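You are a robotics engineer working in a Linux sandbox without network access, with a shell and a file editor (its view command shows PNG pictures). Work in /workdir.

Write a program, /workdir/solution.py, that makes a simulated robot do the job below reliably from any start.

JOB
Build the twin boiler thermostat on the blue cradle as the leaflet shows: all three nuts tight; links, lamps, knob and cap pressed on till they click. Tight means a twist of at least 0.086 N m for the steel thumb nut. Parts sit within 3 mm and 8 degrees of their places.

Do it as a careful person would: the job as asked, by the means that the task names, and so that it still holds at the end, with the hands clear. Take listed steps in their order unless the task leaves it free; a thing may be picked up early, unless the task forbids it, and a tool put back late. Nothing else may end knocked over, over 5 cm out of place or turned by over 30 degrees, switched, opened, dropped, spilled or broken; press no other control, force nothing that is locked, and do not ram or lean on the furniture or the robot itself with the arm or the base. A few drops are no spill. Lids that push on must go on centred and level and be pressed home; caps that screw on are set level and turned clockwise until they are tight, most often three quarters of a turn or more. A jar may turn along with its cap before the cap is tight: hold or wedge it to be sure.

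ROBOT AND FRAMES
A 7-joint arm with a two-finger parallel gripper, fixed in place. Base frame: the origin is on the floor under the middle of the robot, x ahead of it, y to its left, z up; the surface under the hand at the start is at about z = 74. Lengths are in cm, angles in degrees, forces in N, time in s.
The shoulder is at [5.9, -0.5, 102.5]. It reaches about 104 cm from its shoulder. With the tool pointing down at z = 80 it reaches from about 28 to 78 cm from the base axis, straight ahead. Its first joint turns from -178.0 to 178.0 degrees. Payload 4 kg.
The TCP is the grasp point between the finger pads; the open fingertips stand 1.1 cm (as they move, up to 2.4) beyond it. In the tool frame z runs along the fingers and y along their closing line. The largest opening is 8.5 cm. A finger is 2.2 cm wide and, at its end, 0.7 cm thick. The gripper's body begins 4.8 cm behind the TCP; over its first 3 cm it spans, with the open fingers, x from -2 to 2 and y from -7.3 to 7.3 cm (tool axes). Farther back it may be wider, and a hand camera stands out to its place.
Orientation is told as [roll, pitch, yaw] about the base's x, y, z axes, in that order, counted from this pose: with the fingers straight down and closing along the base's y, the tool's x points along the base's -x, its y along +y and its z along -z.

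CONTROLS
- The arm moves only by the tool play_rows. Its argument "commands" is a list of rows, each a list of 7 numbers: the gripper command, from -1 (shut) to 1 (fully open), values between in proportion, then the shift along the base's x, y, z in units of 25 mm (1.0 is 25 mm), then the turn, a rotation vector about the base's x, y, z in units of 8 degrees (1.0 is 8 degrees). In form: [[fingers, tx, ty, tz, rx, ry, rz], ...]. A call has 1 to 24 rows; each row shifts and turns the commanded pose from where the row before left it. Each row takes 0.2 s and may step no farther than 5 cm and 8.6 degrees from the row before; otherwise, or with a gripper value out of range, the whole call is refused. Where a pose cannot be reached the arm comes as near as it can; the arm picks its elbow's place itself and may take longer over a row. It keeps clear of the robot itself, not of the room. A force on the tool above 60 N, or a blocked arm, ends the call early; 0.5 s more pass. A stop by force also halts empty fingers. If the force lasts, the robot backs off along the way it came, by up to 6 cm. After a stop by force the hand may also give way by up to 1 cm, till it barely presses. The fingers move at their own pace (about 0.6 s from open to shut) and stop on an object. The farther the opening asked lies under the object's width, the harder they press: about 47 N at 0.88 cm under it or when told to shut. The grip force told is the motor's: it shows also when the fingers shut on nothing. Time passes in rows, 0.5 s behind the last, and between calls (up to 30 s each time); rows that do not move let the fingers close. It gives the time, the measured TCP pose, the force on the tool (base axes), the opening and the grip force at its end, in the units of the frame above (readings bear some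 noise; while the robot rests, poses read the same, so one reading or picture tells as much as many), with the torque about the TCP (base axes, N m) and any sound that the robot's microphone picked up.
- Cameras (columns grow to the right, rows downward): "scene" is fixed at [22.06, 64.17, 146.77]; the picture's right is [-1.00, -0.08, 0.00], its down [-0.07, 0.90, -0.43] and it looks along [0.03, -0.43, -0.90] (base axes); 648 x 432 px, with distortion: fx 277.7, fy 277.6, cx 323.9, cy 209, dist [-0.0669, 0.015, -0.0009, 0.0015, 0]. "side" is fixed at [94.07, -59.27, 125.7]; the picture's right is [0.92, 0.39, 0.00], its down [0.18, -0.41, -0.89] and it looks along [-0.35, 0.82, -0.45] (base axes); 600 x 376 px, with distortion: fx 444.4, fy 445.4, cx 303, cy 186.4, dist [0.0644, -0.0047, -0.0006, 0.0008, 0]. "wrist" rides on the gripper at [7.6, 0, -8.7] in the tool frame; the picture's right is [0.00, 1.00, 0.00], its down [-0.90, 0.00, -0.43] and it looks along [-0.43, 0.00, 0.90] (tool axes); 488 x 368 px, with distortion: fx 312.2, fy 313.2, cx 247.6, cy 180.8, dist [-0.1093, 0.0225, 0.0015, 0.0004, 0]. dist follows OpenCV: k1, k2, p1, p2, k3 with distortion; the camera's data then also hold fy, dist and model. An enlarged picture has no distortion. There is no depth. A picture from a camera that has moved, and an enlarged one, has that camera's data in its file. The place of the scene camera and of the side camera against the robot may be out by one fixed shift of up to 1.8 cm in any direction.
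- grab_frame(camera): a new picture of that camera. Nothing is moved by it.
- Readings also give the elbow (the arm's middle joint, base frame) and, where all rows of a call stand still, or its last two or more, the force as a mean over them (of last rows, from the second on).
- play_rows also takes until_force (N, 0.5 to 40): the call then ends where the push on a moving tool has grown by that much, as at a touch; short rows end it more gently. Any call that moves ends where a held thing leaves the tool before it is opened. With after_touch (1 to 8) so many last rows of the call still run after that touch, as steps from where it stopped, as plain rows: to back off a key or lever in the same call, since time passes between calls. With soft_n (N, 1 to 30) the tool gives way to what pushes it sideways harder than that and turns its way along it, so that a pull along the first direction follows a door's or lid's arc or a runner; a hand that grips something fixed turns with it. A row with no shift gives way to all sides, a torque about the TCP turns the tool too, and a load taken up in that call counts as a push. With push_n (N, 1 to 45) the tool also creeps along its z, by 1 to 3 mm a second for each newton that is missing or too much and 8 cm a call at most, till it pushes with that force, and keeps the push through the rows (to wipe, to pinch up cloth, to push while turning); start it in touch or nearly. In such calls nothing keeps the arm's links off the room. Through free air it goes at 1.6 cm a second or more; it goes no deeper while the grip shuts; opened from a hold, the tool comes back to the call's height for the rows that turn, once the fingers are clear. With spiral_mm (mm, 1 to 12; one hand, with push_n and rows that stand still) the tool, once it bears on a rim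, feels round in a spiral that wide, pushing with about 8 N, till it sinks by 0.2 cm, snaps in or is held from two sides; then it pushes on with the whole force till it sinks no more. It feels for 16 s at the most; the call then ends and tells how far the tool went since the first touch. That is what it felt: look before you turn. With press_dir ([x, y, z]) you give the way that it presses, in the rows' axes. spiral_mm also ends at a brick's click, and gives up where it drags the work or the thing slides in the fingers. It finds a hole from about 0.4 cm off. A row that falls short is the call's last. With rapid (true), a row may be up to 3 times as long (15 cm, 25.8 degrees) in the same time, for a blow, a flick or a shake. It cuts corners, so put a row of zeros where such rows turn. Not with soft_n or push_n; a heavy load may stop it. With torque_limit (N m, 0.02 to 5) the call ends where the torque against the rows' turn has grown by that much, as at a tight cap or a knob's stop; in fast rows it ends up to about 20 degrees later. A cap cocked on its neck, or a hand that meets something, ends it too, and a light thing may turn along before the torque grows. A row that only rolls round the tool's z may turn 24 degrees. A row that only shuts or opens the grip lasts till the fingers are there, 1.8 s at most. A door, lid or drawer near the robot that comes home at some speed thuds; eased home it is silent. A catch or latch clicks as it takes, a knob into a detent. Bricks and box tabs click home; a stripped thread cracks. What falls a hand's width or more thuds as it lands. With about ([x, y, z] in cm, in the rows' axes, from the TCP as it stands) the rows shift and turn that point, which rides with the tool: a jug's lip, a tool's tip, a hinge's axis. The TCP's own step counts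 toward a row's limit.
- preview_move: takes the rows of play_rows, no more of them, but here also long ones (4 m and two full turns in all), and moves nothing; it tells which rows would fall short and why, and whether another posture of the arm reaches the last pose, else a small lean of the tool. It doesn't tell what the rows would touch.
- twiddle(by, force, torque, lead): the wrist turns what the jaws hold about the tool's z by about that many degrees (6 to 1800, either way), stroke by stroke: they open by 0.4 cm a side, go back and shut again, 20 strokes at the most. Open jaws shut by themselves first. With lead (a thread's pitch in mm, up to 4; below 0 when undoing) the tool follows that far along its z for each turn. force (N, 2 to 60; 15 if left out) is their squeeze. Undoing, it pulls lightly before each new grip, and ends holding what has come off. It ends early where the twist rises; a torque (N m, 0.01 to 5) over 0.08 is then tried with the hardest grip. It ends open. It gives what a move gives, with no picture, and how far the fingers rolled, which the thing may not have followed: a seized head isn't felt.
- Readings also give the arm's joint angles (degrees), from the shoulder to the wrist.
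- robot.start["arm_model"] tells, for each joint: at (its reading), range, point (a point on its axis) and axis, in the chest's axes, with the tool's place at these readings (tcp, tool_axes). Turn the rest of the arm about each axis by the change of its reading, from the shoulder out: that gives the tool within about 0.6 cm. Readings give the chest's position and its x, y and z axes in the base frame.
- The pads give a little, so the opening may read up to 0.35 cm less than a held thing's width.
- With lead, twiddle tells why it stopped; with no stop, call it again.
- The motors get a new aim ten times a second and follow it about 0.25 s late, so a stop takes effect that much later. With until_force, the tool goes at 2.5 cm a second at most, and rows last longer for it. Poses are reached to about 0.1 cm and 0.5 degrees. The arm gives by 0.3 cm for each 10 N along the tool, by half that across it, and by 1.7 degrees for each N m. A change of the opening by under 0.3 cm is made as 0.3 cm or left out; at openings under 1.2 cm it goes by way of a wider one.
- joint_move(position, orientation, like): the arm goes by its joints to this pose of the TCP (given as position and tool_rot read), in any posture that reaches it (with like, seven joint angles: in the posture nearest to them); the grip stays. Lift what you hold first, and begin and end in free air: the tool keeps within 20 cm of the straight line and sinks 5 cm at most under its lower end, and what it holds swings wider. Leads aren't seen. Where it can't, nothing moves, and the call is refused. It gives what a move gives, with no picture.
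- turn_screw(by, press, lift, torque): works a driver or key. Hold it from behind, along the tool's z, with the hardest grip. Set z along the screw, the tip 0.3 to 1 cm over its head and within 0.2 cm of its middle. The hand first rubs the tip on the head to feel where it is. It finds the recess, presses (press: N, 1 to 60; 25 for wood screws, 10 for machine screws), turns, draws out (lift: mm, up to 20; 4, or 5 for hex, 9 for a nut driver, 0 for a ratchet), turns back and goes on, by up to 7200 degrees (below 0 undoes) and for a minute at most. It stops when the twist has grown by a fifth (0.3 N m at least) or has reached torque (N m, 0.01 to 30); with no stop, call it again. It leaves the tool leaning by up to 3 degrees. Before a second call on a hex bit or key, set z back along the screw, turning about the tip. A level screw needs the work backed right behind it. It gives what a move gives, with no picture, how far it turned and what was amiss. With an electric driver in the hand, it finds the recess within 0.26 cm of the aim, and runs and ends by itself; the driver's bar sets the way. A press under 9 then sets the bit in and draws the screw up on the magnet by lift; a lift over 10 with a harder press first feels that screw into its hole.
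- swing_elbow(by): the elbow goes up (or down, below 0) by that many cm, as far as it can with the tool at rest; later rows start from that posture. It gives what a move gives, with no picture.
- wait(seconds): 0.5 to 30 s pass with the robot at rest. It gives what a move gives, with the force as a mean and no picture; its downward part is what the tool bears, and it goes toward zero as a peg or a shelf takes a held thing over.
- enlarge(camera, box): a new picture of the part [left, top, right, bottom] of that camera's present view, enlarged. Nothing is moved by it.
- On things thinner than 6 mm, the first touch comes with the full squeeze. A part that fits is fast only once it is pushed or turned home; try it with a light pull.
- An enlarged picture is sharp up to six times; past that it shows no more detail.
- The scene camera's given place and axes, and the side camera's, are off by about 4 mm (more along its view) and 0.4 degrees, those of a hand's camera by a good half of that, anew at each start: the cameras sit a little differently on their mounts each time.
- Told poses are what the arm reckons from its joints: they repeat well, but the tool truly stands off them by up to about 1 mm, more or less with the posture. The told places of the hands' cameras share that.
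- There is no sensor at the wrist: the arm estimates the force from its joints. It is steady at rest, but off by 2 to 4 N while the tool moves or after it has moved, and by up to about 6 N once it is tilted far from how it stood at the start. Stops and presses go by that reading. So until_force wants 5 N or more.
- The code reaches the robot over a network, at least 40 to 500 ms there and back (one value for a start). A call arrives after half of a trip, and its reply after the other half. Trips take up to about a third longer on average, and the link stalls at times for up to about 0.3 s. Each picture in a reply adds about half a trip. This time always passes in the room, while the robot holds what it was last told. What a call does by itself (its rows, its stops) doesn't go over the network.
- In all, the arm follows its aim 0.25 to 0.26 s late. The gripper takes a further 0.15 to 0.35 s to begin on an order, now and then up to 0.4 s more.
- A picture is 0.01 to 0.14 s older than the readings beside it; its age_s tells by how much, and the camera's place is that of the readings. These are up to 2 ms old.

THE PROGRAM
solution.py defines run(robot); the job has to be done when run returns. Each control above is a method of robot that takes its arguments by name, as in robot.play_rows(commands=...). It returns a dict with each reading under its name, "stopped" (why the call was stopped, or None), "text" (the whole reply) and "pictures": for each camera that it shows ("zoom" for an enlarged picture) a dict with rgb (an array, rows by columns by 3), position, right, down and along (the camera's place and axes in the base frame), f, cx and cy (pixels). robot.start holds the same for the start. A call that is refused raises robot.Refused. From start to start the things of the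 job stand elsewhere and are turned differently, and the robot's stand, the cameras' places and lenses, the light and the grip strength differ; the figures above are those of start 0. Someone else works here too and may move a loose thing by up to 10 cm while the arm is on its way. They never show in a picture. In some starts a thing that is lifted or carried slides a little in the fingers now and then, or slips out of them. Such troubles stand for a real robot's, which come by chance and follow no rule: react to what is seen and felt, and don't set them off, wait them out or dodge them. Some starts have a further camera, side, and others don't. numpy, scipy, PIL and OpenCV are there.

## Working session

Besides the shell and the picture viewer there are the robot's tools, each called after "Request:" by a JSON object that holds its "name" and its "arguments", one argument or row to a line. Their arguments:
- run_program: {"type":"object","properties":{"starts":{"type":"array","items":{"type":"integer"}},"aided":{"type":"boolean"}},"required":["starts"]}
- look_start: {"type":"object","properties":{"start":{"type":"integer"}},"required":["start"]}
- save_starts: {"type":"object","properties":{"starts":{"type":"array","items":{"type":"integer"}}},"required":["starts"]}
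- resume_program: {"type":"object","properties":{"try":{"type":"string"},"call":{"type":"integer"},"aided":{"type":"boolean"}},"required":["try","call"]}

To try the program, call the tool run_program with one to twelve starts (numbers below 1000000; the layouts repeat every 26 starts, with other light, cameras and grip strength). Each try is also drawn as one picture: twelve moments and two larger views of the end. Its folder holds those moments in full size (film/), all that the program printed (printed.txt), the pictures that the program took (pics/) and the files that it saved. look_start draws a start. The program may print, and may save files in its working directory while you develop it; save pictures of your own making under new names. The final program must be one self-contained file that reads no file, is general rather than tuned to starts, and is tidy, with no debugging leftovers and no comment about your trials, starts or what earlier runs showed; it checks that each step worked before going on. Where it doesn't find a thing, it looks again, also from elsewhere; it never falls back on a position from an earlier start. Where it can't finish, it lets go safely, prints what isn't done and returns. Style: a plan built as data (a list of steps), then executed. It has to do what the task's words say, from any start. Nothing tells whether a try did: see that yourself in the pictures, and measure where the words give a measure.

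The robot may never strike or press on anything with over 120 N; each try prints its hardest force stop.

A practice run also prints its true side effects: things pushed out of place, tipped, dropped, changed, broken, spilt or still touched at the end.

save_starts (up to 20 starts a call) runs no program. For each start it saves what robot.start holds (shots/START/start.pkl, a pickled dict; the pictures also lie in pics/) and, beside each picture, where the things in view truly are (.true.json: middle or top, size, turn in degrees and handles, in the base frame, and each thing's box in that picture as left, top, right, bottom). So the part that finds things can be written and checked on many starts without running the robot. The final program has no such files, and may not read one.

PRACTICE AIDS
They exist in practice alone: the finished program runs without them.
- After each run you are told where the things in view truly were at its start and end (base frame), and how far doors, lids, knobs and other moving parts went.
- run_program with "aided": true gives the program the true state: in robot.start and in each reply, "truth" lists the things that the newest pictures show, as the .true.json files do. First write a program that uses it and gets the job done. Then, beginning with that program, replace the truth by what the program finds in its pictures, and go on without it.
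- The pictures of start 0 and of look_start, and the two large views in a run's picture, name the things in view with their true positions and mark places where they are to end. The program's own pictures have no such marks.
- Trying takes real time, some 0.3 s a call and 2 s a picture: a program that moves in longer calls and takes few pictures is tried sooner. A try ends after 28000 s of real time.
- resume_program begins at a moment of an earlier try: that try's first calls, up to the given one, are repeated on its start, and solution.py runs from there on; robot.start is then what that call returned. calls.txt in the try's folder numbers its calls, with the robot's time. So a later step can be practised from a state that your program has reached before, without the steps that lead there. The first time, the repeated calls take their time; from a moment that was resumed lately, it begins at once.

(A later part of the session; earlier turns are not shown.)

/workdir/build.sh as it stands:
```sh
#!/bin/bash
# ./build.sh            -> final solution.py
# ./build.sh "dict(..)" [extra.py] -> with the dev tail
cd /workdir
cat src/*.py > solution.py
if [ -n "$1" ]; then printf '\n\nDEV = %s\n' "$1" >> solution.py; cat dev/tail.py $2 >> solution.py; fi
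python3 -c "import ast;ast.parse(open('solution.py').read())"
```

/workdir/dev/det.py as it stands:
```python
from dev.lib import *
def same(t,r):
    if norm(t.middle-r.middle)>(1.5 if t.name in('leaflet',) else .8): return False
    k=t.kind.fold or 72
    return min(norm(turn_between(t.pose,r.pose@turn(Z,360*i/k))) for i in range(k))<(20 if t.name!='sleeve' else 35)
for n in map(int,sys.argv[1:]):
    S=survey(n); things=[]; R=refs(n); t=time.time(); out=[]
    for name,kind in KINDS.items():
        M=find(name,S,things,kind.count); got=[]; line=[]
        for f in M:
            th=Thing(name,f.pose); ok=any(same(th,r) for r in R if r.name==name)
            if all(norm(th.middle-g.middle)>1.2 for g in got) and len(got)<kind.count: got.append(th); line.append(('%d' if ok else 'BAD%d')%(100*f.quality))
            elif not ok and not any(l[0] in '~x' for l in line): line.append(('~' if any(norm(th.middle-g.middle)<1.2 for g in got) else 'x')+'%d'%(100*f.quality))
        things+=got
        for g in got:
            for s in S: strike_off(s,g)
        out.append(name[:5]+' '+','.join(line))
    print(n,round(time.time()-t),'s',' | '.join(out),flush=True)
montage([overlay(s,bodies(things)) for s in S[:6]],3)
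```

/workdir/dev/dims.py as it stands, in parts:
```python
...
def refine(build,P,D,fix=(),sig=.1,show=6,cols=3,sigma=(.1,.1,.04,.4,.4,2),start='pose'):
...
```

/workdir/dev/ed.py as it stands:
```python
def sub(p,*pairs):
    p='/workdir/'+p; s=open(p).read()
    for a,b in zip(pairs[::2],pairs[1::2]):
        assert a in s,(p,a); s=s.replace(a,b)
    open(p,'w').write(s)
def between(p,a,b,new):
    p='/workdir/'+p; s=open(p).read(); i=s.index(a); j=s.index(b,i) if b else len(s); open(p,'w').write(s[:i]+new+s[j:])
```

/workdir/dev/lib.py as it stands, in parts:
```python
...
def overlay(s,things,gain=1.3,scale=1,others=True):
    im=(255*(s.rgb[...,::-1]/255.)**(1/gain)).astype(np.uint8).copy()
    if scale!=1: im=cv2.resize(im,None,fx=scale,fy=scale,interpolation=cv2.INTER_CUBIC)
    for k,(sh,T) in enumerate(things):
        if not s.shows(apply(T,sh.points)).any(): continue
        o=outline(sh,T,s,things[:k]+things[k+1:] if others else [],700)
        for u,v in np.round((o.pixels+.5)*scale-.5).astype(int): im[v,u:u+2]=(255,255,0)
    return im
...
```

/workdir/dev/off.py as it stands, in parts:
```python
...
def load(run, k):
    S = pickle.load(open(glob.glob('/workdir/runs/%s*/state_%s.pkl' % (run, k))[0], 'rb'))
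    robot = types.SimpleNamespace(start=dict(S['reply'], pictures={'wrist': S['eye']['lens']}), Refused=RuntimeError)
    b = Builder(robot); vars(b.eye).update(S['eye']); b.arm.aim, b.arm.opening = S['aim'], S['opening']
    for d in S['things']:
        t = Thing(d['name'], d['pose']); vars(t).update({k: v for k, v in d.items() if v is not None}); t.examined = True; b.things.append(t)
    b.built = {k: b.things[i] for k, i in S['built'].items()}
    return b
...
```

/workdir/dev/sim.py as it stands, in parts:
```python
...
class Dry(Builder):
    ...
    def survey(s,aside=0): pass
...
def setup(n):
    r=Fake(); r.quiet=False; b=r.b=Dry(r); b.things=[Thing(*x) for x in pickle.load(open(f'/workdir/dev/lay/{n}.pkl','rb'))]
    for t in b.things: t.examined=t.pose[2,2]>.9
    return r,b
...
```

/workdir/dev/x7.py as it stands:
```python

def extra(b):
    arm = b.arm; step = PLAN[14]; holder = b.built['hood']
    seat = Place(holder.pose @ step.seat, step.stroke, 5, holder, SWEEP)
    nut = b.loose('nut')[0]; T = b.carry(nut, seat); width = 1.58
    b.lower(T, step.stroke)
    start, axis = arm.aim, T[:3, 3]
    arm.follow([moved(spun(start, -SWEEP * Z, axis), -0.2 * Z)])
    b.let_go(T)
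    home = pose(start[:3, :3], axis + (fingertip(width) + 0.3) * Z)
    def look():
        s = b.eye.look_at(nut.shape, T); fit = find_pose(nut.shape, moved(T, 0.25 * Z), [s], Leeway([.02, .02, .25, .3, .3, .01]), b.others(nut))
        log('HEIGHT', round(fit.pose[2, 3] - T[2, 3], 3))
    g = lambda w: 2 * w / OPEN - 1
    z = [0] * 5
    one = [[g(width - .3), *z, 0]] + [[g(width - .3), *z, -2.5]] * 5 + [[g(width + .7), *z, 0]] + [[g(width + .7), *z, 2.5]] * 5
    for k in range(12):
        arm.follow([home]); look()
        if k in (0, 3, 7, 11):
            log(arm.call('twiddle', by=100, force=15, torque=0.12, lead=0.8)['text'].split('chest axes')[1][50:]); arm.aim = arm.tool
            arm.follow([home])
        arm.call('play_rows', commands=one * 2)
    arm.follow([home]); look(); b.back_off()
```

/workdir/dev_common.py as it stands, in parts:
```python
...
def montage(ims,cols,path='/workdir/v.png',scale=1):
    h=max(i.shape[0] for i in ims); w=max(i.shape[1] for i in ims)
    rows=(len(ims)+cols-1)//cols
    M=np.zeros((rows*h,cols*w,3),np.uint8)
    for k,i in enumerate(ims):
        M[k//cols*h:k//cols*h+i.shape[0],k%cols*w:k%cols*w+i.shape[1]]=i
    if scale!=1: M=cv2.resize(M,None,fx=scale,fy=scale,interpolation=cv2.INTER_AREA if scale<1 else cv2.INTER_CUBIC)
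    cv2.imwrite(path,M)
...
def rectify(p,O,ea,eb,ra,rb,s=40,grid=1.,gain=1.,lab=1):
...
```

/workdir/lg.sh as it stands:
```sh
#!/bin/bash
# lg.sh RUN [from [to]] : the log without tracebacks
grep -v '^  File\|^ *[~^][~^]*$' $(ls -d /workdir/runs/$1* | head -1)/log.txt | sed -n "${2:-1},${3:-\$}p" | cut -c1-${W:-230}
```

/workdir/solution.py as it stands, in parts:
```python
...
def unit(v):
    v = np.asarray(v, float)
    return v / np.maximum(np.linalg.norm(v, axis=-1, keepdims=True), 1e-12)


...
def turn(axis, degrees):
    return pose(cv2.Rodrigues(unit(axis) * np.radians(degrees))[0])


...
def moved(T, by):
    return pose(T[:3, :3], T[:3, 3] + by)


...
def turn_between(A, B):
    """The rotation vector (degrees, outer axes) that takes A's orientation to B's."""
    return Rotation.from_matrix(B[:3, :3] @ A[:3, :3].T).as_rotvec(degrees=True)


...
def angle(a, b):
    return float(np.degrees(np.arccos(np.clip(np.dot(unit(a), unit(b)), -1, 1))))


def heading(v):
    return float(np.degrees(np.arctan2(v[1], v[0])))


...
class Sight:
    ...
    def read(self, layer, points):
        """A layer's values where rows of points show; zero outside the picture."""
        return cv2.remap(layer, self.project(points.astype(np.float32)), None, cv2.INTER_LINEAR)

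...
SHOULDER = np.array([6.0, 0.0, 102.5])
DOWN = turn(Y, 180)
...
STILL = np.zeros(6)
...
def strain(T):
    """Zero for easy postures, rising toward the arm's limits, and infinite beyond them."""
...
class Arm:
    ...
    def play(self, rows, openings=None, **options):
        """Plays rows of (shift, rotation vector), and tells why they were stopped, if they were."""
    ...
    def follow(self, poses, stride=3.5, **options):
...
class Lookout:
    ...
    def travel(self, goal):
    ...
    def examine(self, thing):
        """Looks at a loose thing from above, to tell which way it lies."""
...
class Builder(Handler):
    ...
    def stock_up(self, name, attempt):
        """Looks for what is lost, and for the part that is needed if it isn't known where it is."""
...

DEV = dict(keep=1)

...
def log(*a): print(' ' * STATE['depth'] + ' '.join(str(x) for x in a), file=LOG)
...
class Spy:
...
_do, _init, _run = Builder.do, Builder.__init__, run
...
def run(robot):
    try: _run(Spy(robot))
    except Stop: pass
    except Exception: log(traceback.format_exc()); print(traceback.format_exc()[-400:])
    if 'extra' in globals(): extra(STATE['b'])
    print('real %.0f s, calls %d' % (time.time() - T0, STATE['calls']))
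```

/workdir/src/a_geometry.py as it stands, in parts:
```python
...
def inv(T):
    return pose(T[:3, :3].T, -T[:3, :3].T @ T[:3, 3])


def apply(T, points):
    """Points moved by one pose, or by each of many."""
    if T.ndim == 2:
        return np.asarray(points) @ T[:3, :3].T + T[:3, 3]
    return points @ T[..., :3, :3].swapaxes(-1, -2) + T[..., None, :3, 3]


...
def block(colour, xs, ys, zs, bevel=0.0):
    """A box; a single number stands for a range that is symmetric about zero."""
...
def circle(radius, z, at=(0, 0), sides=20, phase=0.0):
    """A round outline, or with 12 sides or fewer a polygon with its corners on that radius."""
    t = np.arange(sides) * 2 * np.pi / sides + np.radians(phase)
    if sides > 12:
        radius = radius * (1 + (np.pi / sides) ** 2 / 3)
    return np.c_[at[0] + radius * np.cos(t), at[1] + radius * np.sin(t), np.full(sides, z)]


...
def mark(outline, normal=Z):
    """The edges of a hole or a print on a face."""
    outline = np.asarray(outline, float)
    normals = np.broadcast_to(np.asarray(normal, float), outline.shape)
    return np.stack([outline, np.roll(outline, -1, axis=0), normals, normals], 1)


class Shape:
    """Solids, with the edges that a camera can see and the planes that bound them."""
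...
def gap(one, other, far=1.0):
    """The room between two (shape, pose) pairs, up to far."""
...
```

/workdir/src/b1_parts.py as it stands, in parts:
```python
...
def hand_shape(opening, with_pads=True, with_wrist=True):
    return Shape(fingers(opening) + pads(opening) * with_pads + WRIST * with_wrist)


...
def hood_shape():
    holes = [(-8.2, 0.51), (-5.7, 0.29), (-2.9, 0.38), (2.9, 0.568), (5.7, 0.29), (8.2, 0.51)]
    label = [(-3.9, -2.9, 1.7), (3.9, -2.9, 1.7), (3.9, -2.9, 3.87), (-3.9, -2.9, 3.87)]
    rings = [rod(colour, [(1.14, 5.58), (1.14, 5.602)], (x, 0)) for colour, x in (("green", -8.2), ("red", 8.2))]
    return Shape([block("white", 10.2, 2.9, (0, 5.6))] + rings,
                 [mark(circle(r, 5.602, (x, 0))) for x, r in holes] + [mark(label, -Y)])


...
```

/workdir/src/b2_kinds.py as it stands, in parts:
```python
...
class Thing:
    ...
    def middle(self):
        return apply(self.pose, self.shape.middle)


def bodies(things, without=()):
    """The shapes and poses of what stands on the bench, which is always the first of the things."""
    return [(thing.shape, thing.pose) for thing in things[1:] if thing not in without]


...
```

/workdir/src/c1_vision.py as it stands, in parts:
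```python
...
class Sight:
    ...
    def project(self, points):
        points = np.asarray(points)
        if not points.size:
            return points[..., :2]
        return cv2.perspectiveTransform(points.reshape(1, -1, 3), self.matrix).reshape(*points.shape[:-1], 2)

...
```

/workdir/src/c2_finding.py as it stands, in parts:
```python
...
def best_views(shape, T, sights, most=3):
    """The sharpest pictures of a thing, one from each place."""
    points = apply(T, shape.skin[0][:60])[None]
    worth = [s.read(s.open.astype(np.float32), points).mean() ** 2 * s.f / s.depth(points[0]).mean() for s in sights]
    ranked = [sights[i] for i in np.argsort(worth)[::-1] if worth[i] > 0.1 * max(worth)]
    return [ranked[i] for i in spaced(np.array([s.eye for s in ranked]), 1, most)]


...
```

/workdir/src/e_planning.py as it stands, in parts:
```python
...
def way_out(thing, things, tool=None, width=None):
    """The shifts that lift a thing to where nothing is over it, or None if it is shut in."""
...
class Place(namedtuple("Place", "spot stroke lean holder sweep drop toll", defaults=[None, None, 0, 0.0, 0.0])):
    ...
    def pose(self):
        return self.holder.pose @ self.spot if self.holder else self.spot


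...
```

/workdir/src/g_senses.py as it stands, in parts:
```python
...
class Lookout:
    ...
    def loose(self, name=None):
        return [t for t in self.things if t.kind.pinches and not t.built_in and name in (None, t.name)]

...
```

View /workdir/v.png

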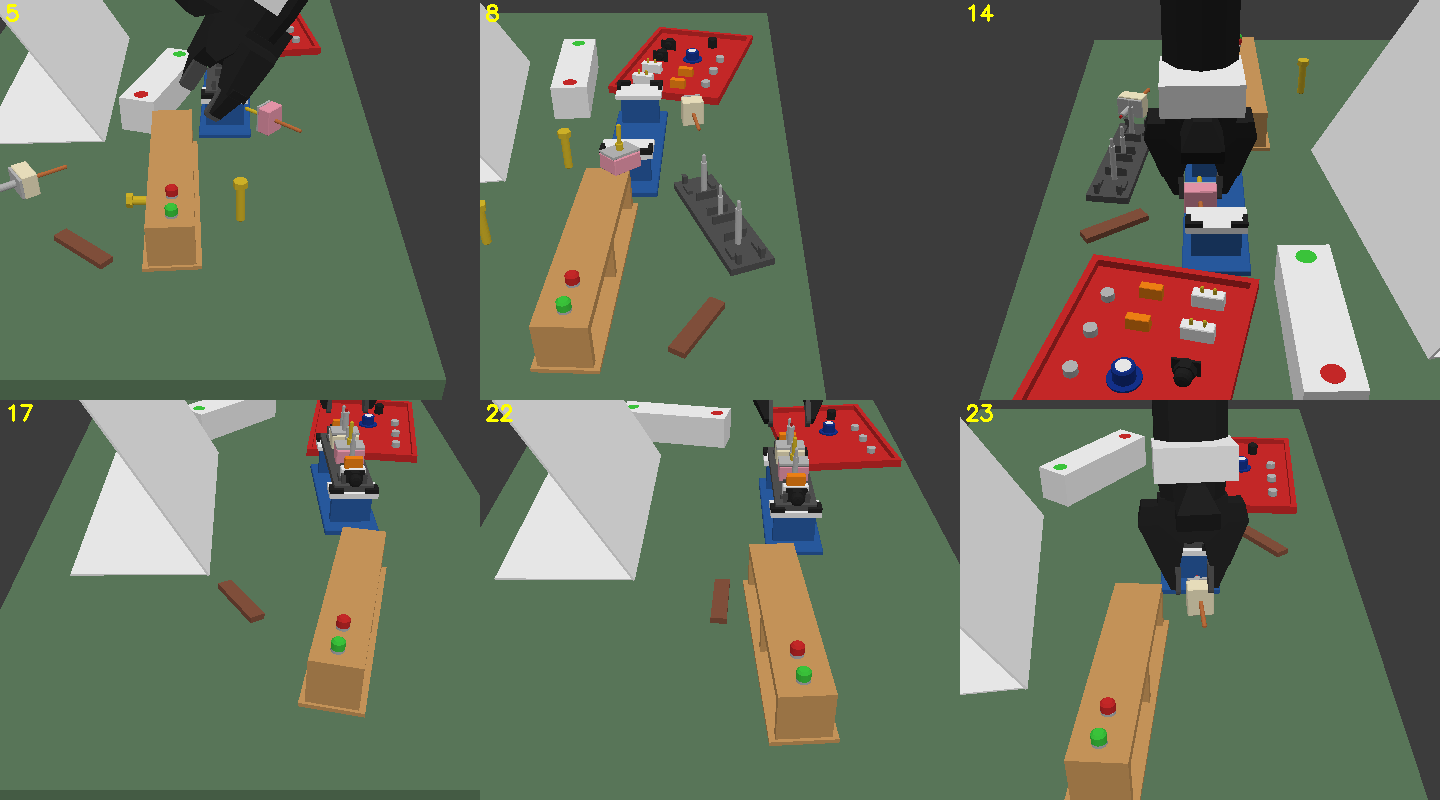

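```bash
cd /workdir && cat > t.py <<'EOF'
from dev.sim import *
ims=[]
for n,name in ((5,'sleeve'),(14,'control'),(23,'limiter'),(22,'bar'),(9,'control'),(17,'control')):
    r,b=setup(n); S=survey(n,('wide','tile')); t=max(b.loose(name),key=lambda t:t.middle[1] if n!=5 else -t.pose[2,2])
    print(n,name,t.middle,t.pose[2,:3],'way',way_out(t,b.things),[(o.name,round(gap((t.shape,t.pose),(o.shape,o.pose),3),2)) for o in b.things[1:] if o is not t and gap((t.shape,t.pose),(o.shape,o.pose),3)<3])
    for s in best_views(t.shape,t.pose,S,2):
        im=overlay(s,bodies(b.things),1.3,2); u,v=(s.project(t.middle[None])[0]*2).astype(int); im=cv2.copyMakeBorder(im,180,180,180,180,0); ims.append(im[v:v+360,u:u+360].copy())
montage(ims,4)
EOF
python3 t.py
```

```text
5 sleeve [34.7  69.95 74.74] [ 0.   -1.    0.05] way [array([0. , 0. , 0.5]), array([2.47, 2.47, 0.5 ]), array([2.47, 2.47, 1.5 ])] [('rack', -0.33)]
14 control [54.4 33.3 76.5] [1. 0. 0.] way [array([0. , 0. , 0.5]), array([0. , 0. , 0.5]), array([0. , 0. , 1.5])] [('cradle', 0.0)]
23 limiter [43.37 38.18 76.11] [-0.   -1.    0.02] way [array([0. , 0. , 0.5]), array([0. , 0. , 0.5]), array([0. , 0. , 1.5])] [('cradle', 0.9), ('rack', 2.2)]
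22 bar [39.61 51.83 74.4 ] [-0.  0.  1.] way [array([0. , 0. , 0.5]), array([0. , 0. , 0.5]), array([0. , 0. , 1.5])] [('rack', 1.73)]
9 control [61.72 31.43 76.91] [-0.   -1.    0.02] way [array([0. , 0. , 0.5]), array([0. , 0. , 0.5]), array([0. , 0. , 1.5])] [('cradle', 0.0)]
17 control [45.28 35.82 76.78] [0.05 1.   0.03] way [array([0. , 0. , 0.5]), array([0. , 0. , 0.5]), array([0. , 0. , 1.5])] [('cradle', -0.2), ('plate', 0.41)]
```

View /workdir/v.png

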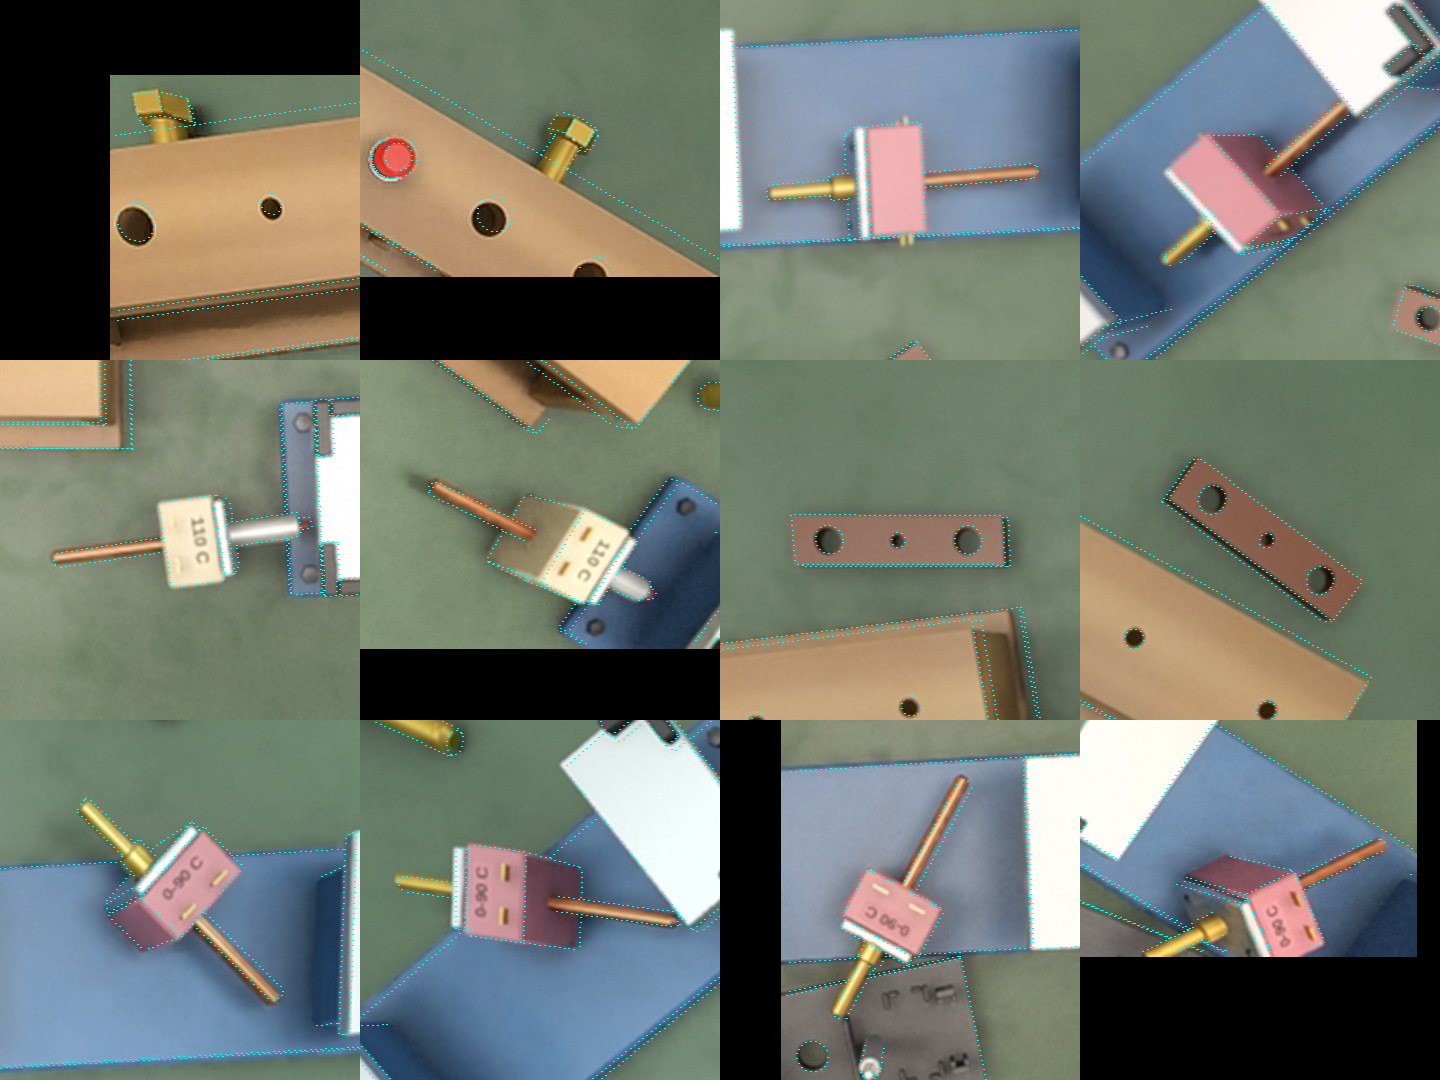

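```bash
cd /workdir && cat > t.py <<'EOF'
from dev.sim import *
ims=[]
for n in (5,22,3,23,8,17):
    r,b=setup(n); S=survey(n,('wide','tile')); t=[t for t in b.things if t.name=='rack'][0]
    V=sorted(best_views(t.shape,t.pose,S,5),key=lambda s:apply(inv(t.pose),s.eye)[1])
    for s in (V[0],V[-1]):
        p=dict(rgb=s.rgb,position=s.eye,right=s.camera[:3,0],down=s.camera[:3,1],along=s.camera[:3,2],f=s.f,cx=s.centre[0],cy=s.centre[1])
        im=rectify(p,t.pose[:3,3]+.5*Z,t.pose[:3,0],t.pose[:3,1],(-18,18),(-7,7),s=20,grid=100,gain=1.2,lab=2)
        cv2.rectangle(im,(int((18-14.76)*20),int((7-3.55)*20)),(int((18+14.76)*20),int((7+3.55)*20)),(255,255,0),1)
        cv2.putText(im,'%d %s'%(n,apply(inv(t.pose),s.eye).round()),(30,270),0,.5,(255,255,255)); ims.append(im)
montage(ims,2,scale=.85)
EOF
python3 t.py
```

```text
(no output)
```

View /workdir/v.png

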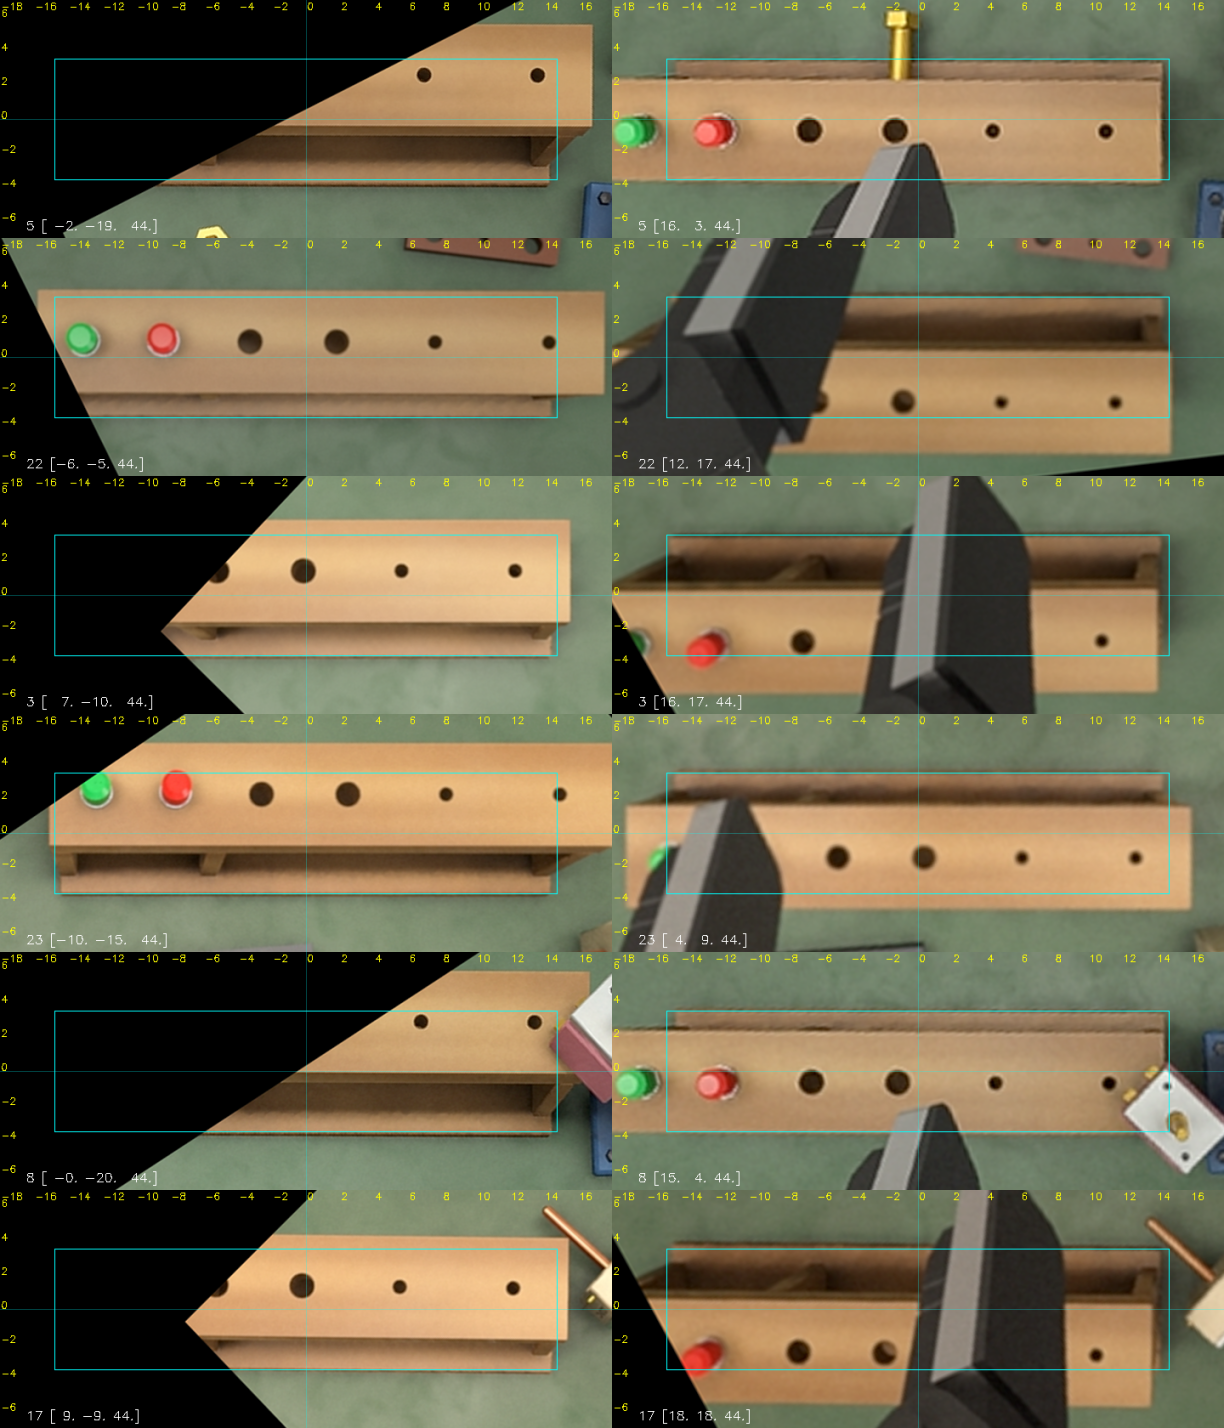

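```bash
cd /workdir && cat > t.py <<'EOF'
from dev.dims import *
from dev.sv import first
D=[]
for n in (5,22,3,23,8,17,0,9,12,14):
    th=[Thing(*x) for x in pickle.load(open(f'dev/lay/{n}.pkl','rb'))]; S=survey(n,('wide','tile')); t=[t for t in th if t.name=='rack'][0]
    for s in best_views(t.shape,t.pose,S,3):
        D.append(dict(rgb=s.rgb,f=s.f,cx=s.centre[0],cy=s.centre[1],camera=s.camera,tool=s.cover[0][1],width=8.5,cast=(0,0),pose=t.pose,others=[(o.name,o.pose) for o in th[1:] if o is not t]))
def build(p):
    walls = [block("wood", (p[k] - p['wt'], p[k] + p['wt']), p['wy'], (0.4, 5.7)) for k in ('w0','w1','w2')]
    holes = [(p['h%d'%i],p['r%d'%(i//2)]) for i in range(6)]
    return Shape([block("wood", p['L'], p['W'], (p['lo'], p['H'])), block("wood", p['bl'], p['bw'], (0, p['bh']))]+walls,[mark(circle(r, p['H'], (x, 0))) for x, r in holes])
P=dict(L=14.4,W=2.58,lo=5.4,H=6.18,bl=14.4,bw=3.55,bh=.5,w0=-13.9,w1=-5.7,w2=13.9,wt=.5,wy=2.55,h0=-12,h1=-8,h2=-3.6,h3=.8,h4=5.8,h5=11.6,r0=.51,r1=.66,r2=.36)
ims=refine(build,P,D,fix=('H',),sig=.2,sigma=(.2,.2,.1,.2,.2,.5))
montage(ims,3)
EOF
python3 t.py
```

```text
30 pics med 0.21 L=14.454 W=2.617 lo=6.147? bl=14.373? bw=3.454 bh=0.149? w0=-13.962? w1=-5.722? w2=13.785? wt=0.488? wy=2.523 h0=-12.029? h1=-8.054? h2=-3.608? h3=0.803? h4=5.819? h5=11.630? r0=0.511? r1=0.617 r2=0.336 dz [-0.06 -0.07 -0.1   0.05  0.07  0.03  0.03  0.01  0.06 -0.01  0.    0.02 -0.02 -0.02 -0.03 -0.01 -0.04  0.03  0.02 -0.1   0.05 -0.01 -0.11  0.    0.    0.03 -0.05 -0.1
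  0.06  0.05]
```

View /workdir/v.png

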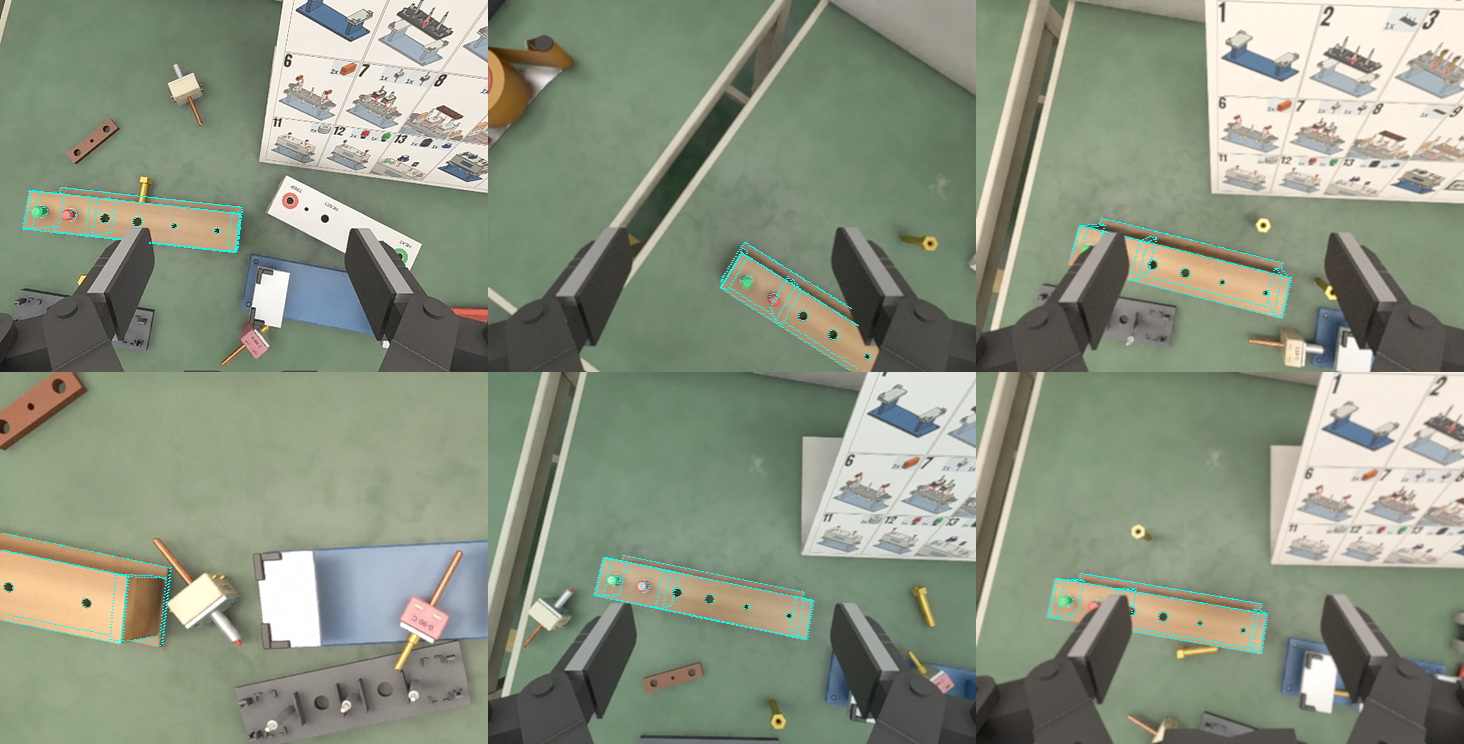

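```bash
cd /workdir && python3 - <<'EOF'
exec(open('dev/ed.py').read())
between('src/b1_parts.py','    walls = [block("wood"','def tray_shape','''    walls = [block("wood", (x - 0.5, x + 0.5), 2.55, (0.3, 5.4)) for x in (-13.9, -5.7, 13.9)]
    holes = [(-12, 0.51), (-8, 0.51), (-3.6, 0.62), (0.8, 0.62), (5.8, 0.34), (11.6, 0.34)]
    return Shape([block("wood", 14.42, 2.6, (5.3, 6.18)), block("wood", 14.4, 3.5, (0, 0.4))],
                 [mark(circle(r, 6.18, (x, 0))) for x, r in holes], walls)


''')
EOF
cat > dev/x_drag.py <<'EOF'


def extra(b):
    arm = b.arm
    for name, force in (('plate', 7), ('bar', 7), ('hood', 7), ('nut', 7)):
        t = b.loose(name)[0]
        if name == 'plate': top = apply(t.pose, [4.0, 2.2, .97])
        else: top = apply(t.pose, [0, 0, t.shape.high[2]])
        if name == 'bar': top = apply(t.pose, [1.4, 0, t.shape.high[2]])
        out = unit((top - SHOULDER) * [1, 1, 0]); best = None
        for tilt in range(0, 60, 5):
            for yaw in (180,):
                R = turn(Z, heading(out) + yaw) @ turn(Y, tilt) @ DOWN
                P = apply(R, hand_shape(0.0).points); low = P[P[:, 2] < P[:, 2].min() + .05].mean(0)
                T = moved(R, top - low)
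                if best is None and strain(moved(T, 2 * Z)) < .8: best = T
        if name == 'plate': continue
        log('DRAG', name, t.middle, 'tilt', angle(best[:3, 2], -Z))
        try:
            arm.opening = 0.0
            b.travel(moved(best, 2 * Z))
            arm.follow([moved(best, -.6 * Z)], .15, until_force=force)
            d = -3 * out if name != 'nut' else 2 * out
            for k in range(2): arm.follow([moved(arm.aim, d / 2)], .3, until_force=25)
            arm.follow([moved(arm.aim, 3 * Z)])
            before = t.pose; t.pose = moved(t.pose, d / 2); b.examine(t)
            log('MOVED', name, 'asked', d, 'got', t.middle - apply(before, t.shape.middle), turn_between(before, t.pose))
        except Trouble as e: log(e)
EOF
./build.sh "dict(keep=1,stop=0,only=[])" dev/x_drag.py; python3 - <<'EOF'
s=open('/workdir/solution.py').read()
s=s.replace("def extra(b):\n    arm = b.arm\n","def extra(b):\n    arm = b.arm; b.stock_up('plate', 0)\n").replace("    try: _run(Spy(robot))","    try: Builder(Spy(robot))")
open('/workdir/solution.py','w').write(s)
EOF
```

```text
(no output)
```

Request:
{"name": "run_program", "arguments": {
  "starts": [17]
}}

```text
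start 17: the program ran to its end; ended at 108 s after 54 calls; force stops 0; side effects: none; picture: runs/023_start17/film.png
truly, at the start (base frame, cm): back plate middle [35.3, 35.8, 77.7], turned 144.0 degrees; brass immersion sleeve middle [19.4, 38.6, 77.0], turned 142.0 degrees; brass immersion sleeve middle [7.1, 62.9, 77.0], turned -165.0 degrees; control thermostat middle [45.4, 36.0, 76.9], turned 103.0 degrees; safety limiter middle [33.6, 51.3, 75.7], turned 63.0 degrees; clamp bar middle [36.0, 70.7, 74.4], turned -16.0 degrees; terminal block middle [59.2, 22.4, 75.7], turned -54.0 degrees; cable gland middle [65.5, 13.7, 75.4], turned -54.0 degrees; terminal block middle [62.1, 18.3, 75.7], turned -54.0 degrees; cable gland middle [68.7, 9.2, 75.4], turned -54.0 degrees; housing hood middle [81.3, 28.3, 76.8], turned -90.0 degrees; link plug middle [53.9, 18.6, 75.1], turned -54.0 degrees; link plug middle [56.9, 14.5, 75.1], turned -54.0 degrees; steel thumb nut middle [51.0, 14.6, 74.9], turned -54.0 degrees; steel thumb nut middle [54.2, 10.2, 74.9], turned -54.0 degrees; steel thumb nut middle [57.4, 5.7, 74.9], turned -54.0 degrees
truly, at the end (base frame, cm): back plate middle [35.3, 35.8, 77.7], turned 144.0 degrees; brass immersion sleeve middle [19.4, 38.6, 77.0], turned 142.0 degrees; brass immersion sleeve middle [7.1, 62.9, 77.0], turned -165.0 degrees; control thermostat middle [45.4, 36.0, 76.9], turned 103.0 degrees; safety limiter middle [33.6, 51.3, 75.7], turned 63.0 degrees; clamp bar middle [35.2, 68.7, 74.4], turned -16.0 degrees; terminal block middle [59.2, 22.4, 75.7], turned -54.0 degrees; cable gland middle [65.5, 13.7, 75.4], turned -54.0 degrees; terminal block middle [62.1, 18.3, 75.7], turned -54.0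 degrees; cable gland middle [68.7, 9.2, 75.4], turned -54.0 degrees; housing hood middle [81.2, 28.3, 76.8], turned -90.0 degrees; link plug middle [54.0, 18.6, 75.1], turned -54.0 degrees; link plug middle [56.9, 14.5, 75.1], turned -54.0 degrees; steel thumb nut middle [51.0, 14.6, 74.9], turned -54.0 degrees; steel thumb nut middle [54.2, 10.2, 74.9], turned -54.0 degrees; steel thumb nut middle [57.5, 5.7, 74.9], turned -54.0 degrees
real 97 s, calls 54
```

```bash
cd /workdir && W=200 ./lg.sh 023_start17 | awk '/DRAG/,0' | sed "s/ e \[[^]]*\]//"
```

```text
DRAG bar [35.91 70.77 74.4 ] tilt 9.999999999999975
#30 play 24  t56 [49.86, 61.84, 83.79] F [0.3, 0.9, 0.0] w 0.0 36.3 j3 17 
#31 play 6  t58 [37.32, 70.67, 79.17] F [-0.1, -0.7, -0.5] w 0.0 36.2 j3 15 
#32 play 18 {'until_force': 7} t62 [37.37, 70.75, 77.3] F [0.1, -0.6, 1.0] w 0.0 36.6 j3 15 stopped in row 18: TOUCH
#33 play 6 {'until_force': 25} t64 [36.71, 69.23, 77.3] F [-0.1, 0.8, 0.4] w 0.0 36.3 j3 14 
#34 play 6 {'until_force': 25} t66 [36.11, 67.96, 77.3] F [0.3, 1.0, 0.4] w 0.0 36.7 j3 14 
#35 play 1  t67 [36.14, 67.87, 80.09] F [0.6, 0.5, -0.7] w 0.0 36.6 j3 14 
> examine bar (61s)
 #36 play 10  t69 [32.16, 62.04, 89.21] F [0.8, -0.5, -1.5] w 0.0 35.6 j3 6 
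 #37 play 2  t71 [32.19, 62.08, 89.27] F [0.5, -0.7, -1.4] w 8.5 0.0 j3 6 
 find bar (True,) [0.93, 0.93, 0.93] [35.09 68.69 74.35] [-0. -0.  1.]
MOVED bar asked [-1.22 -2.74  0.  ] got [-0.82 -2.09 -0.  ] [ 0.   -0.   -0.29]
DRAG hood [81.22 28.39 76.8 ] tilt 19.999999999999975
#39 play 22  t78 [81.14, 28.33, 84.09] F [-0.4, 0.6, -1.3] w 0.0 38.5 j3 18 
#40 play 18 {'until_force': 7} t82 [81.2, 28.42, 82.17] F [-1.8, -0.5, 0.4] w 0.0 37.8 j3 21 stopped in row 18: TOUCH
#41 play 6 {'until_force': 25} t84 [79.74, 27.87, 82.18] F [1.2, 0.4, 0.4] w 0.0 38.4 j3 20 
#42 play 6 {'until_force': 25} t86 [78.39, 27.31, 82.18] F [1.3, -0.1, 1.2] w 0.0 38.6 j3 20 
#43 play 1  t87 [78.43, 27.29, 85.17] F [0.1, -2.1, -0.7] w 0.0 38.6 j3 20 
> examine hood (76s)
 #44 play 9  t89 [70.07, 24.09, 94.69] F [-0.5, -0.2, -0.6] w 0.0 38.2 j3 9 
 #45 play 2  t91 [70.08, 24.09, 94.68] F [-0.6, -0.2, -0.7] w 8.47 0.2 j3 9 
 find hood (True,) [0.94, 0.93, 0.93] [81.19 28.37 76.83] [-0. -0. -1.]
MOVED hood asked [-2.81 -1.06  0.  ] got [-0.03 -0.02  0.01] [  1.46 179.98   0.14]
DRAG nut [57.37  5.82 74.89] tilt 0.0
#47 play 11  t97 [57.32, 5.78, 79.67] F [0.9, 0.6, 1.7] w 0.0 36.8 j3 22 
#48 play 18 {'until_force': 7} t101 [57.39, 5.82, 77.76] F [1.6, 0.6, 2.3] w 0.0 37.9 j3 20 stopped in row 18: TOUCH
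#49 play 4 {'until_force': 25} t102 [58.36, 5.96, 77.77] F [-0.4, 1.2, 1.0] w 0.0 38.5 j3 20 
#50 play 4 {'until_force': 25} t104 [59.38, 5.98, 77.76] F [-1.2, 1.2, -0.1] w 0.0 36.7 j3 20 
#51 play 1  t104 [59.29, 5.98, 80.75] F [0.1, -0.1, -2.4] w 0.0 36.7 j3 21 
> examine nut (93s)
 #52 play 8  t107 [53.35, 5.27, 88.16] F [-0.7, -0.8, -1.2] w 0.0 36.9 j3 12 
 #53 play 2  t108 [53.32, 5.27, 88.16] F [-0.8, -0.9, -1.0] w 8.5 0.1 j3 12 
 find nut (True,) [0.69, 0.69, 0.68] [57.43  5.8  74.8 ] [0. 0. 1.]
MOVED nut asked [ 1.99  0.23 -0.  ] got [ 0.06 -0.02  0.  ] [ 0. -0.  0.]
```

```bash
cd /workdir && python3 - <<'EOF'
exec(open('dev/ed.py').read())
sub('src/b1_parts.py','''    return Shape([block("white", 10.2, 2.9, (0, 5.6))] + rings,
                 [mark(circle(r, 5.602, (x, 0))) for x, r in holes] + [mark(label, -Y)])
''','''    mouth = [(9.9, 2.6, 0), (-9.9, 2.6, 0), (-9.9, -2.6, 0), (9.9, -2.6, 0)]
    return Shape([block("white", 10.2, 2.9, (0, 5.6))] + rings,
                 [mark(circle(r, 5.602, (x, 0))) for x, r in holes] + [mark(label, -Y), mark(mouth, -Z)])
''')
sub('dev/x_drag.py',"for k in range(2): arm.follow([moved(arm.aim, d / 2)], .3, until_force=25)","arm.play([STILL] * 2, push_n=8, press_dir=[0, 0, -1]); arm.aim = arm.tool; arm.follow([moved(arm.aim, d)], .4, push_n=8, press_dir=[0, 0, -1])",
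"(('plate', 7), ('bar', 7), ('hood', 7), ('nut', 7))","(('bar', 7), ('hood', 7), ('nut', 7))")
EOF
cat > xb.sh <<'EOF'
#!/bin/bash
# xb.sh extra.py : build that only surveys and then runs extra(b)
cd /workdir; ./build.sh "dict(keep=1)" $1; python3 - <<'E2'
s=open('/workdir/solution.py').read()
s=s.replace("    try: _run(Spy(robot))","    try: Builder(Spy(robot)).stock_up('plate', 0)")
open('/workdir/solution.py','w').write(s)
E2
EOF
chmod +x xb.sh; ./xb.sh dev/x_drag.py
```

```text
(no output)
```

Request:
{"name": "run_program", "arguments": {
  "starts": [21]
}}

```text
start 21: the program ran to its end; ended at 122 s after 57 calls; force stops 0; side effects: none; picture: runs/024_start21/film.png
truly, at the start (base frame, cm): back plate middle [34.6, 35.1, 77.7], turned -57.0 degrees; brass immersion sleeve middle [70.1, 31.4, 77.0], turned -75.0 degrees; brass immersion sleeve middle [18.5, 64.1, 77.0], turned 57.0 degrees; control thermostat middle [46.4, 29.5, 75.7], turned -98.0 degrees; safety limiter middle [51.7, 76.5, 75.7], turned 179.0 degrees; clamp bar middle [33.4, 53.9, 74.4], turned 153.0 degrees; terminal block middle [69.3, 17.1, 75.7], turned -46.0 degrees; cable gland middle [76.7, 9.4, 75.4], turned -46.0 degrees; terminal block middle [72.8, 13.5, 75.7], turned -46.0 degrees; cable gland middle [80.5, 5.4, 75.4], turned -46.0 degrees; housing hood middle [96.0, 17.3, 76.8], turned 91.0 degrees; link plug middle [64.6, 12.6, 75.1], turned -46.0 degrees; link plug middle [68.1, 9.0, 75.1], turned -46.0 degrees; steel thumb nut middle [62.3, 8.3, 74.9], turned -46.0 degrees; steel thumb nut middle [66.1, 4.3, 74.9], turned -46.0 degrees; steel thumb nut middle [69.9, 0.3, 74.9], turned -46.0 degrees
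truly, at the end (base frame, cm): back plate middle [34.6, 35.1, 77.7], turned -57.0 degrees; brass immersion sleeve middle [70.1, 31.4, 77.0], turned -75.0 degrees; brass immersion sleeve middle [18.5, 64.1, 77.0], turned 57.0 degrees; control thermostat middle [46.4, 29.5, 75.7], turned -98.0 degrees; safety limiter middle [51.7, 76.5, 75.7], turned 179.0 degrees; clamp bar middle [32.1, 51.5, 74.4], turned 153.0 degrees; terminal block middle [69.4, 17.1, 75.7], turned -46.0 degrees; cable gland middle [76.8, 9.4, 75.4], turned -46.0 degrees; terminal block middle [72.8, 13.5, 75.7], turned -46.0 degrees; cable gland middle [80.6, 5.4, 75.4], turned -46.0 degrees; housing hood middle [93.7, 16.8, 76.8], turned 89.0 degrees; link plug middle [64.7, 12.6, 75.1], turned -46.0 degrees; link plug middle [68.1, 9.0, 75.1], turned -46.0 degrees; steel thumb nut middle [62.3, 8.3, 74.9], turned -46.0 degrees; steel thumb nut middle [66.1, 4.3, 74.9], turned -46.0 degrees; steel thumb nut middle [71.7, 0.3, 74.9], turned -46.0 degrees
real 131 s, calls 57
```

```bash
cd /workdir && W=260 ./lg.sh 024_start21 | awk '/DRAG/,0' | sed "s/ e \[[^]]*\]//" | grep 'DRAG\|push_n\|MOVED\|find'; python3 det.py 024_start21
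```

```text
DRAG bar [33.35 53.78 74.4 ] tilt 0.0
#33 play 2 {'push_n': 8, 'press_dir': [0, 0, -1]} t65 [34.61, 53.2, 77.17] F [-0.4, -2.0, 8.5] w 0.0 38.4 j3 -20 
#34 play 8 {'push_n': 8, 'press_dir': [0, 0, -1]} t67 [33.31, 50.91, 77.19] F [1.0, 3.1, 7.4] w 0.0 39.2 j3 -20 
 find bar (True,) [0.93, 0.93, 0.93] [32.06 51.44 74.39] [0. 0. 1.]
MOVED bar asked [-1.42 -2.64  0.  ] got [-1.29 -2.33 -0.  ] [ 0.  0. -0.]
DRAG hood [95.84 17.34 76.8 ] tilt 39.999999999999986
#42 play 2 {'push_n': 8, 'press_dir': [0, 0, -1]} t87 [95.31, 17.25, 82.14] F [-1.5, 0.7, 5.3] w 0.0 38.8 j3 -14 
#43 play 8 {'push_n': 8, 'press_dir': [0, 0, -1]} t89 [92.66, 16.72, 82.13] F [2.1, 2.6, 7.0] w 0.0 39.5 j3 -12 
 find hood (True,) [0.85, 0.85, 0.73] [93.64 16.9  76.82] [ 0. -0.  1.]
MOVED hood asked [-2.95 -0.57  0.  ] got [-2.2  -0.44 -0.  ] [ 0.    0.   -1.81]
DRAG nut [69.78  0.38 74.89] tilt 0.0
#52 play 2 {'push_n': 8, 'press_dir': [0, 0, -1]} t115 [69.85, 0.39, 77.77] F [-2.8, -0.2, 7.1] w 0.0 38.9 j3 -36 
#53 play 5 {'push_n': 8, 'press_dir': [0, 0, -1]} t117 [71.83, 0.38, 77.79] F [-2.5, -0.4, 7.9] w 0.0 39.0 j3 -36 
 find nut (True,) [0.68, 0.62, 0.62] [71.59  0.37 74.81] [ 0. -0.  1.]
MOVED nut asked [ 2.    0.01 -0.  ] got [ 1.81 -0.01  0.  ] [ 0. -0. -0.]
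024_start21 28 s bench [42.85 14.85] -45 
```

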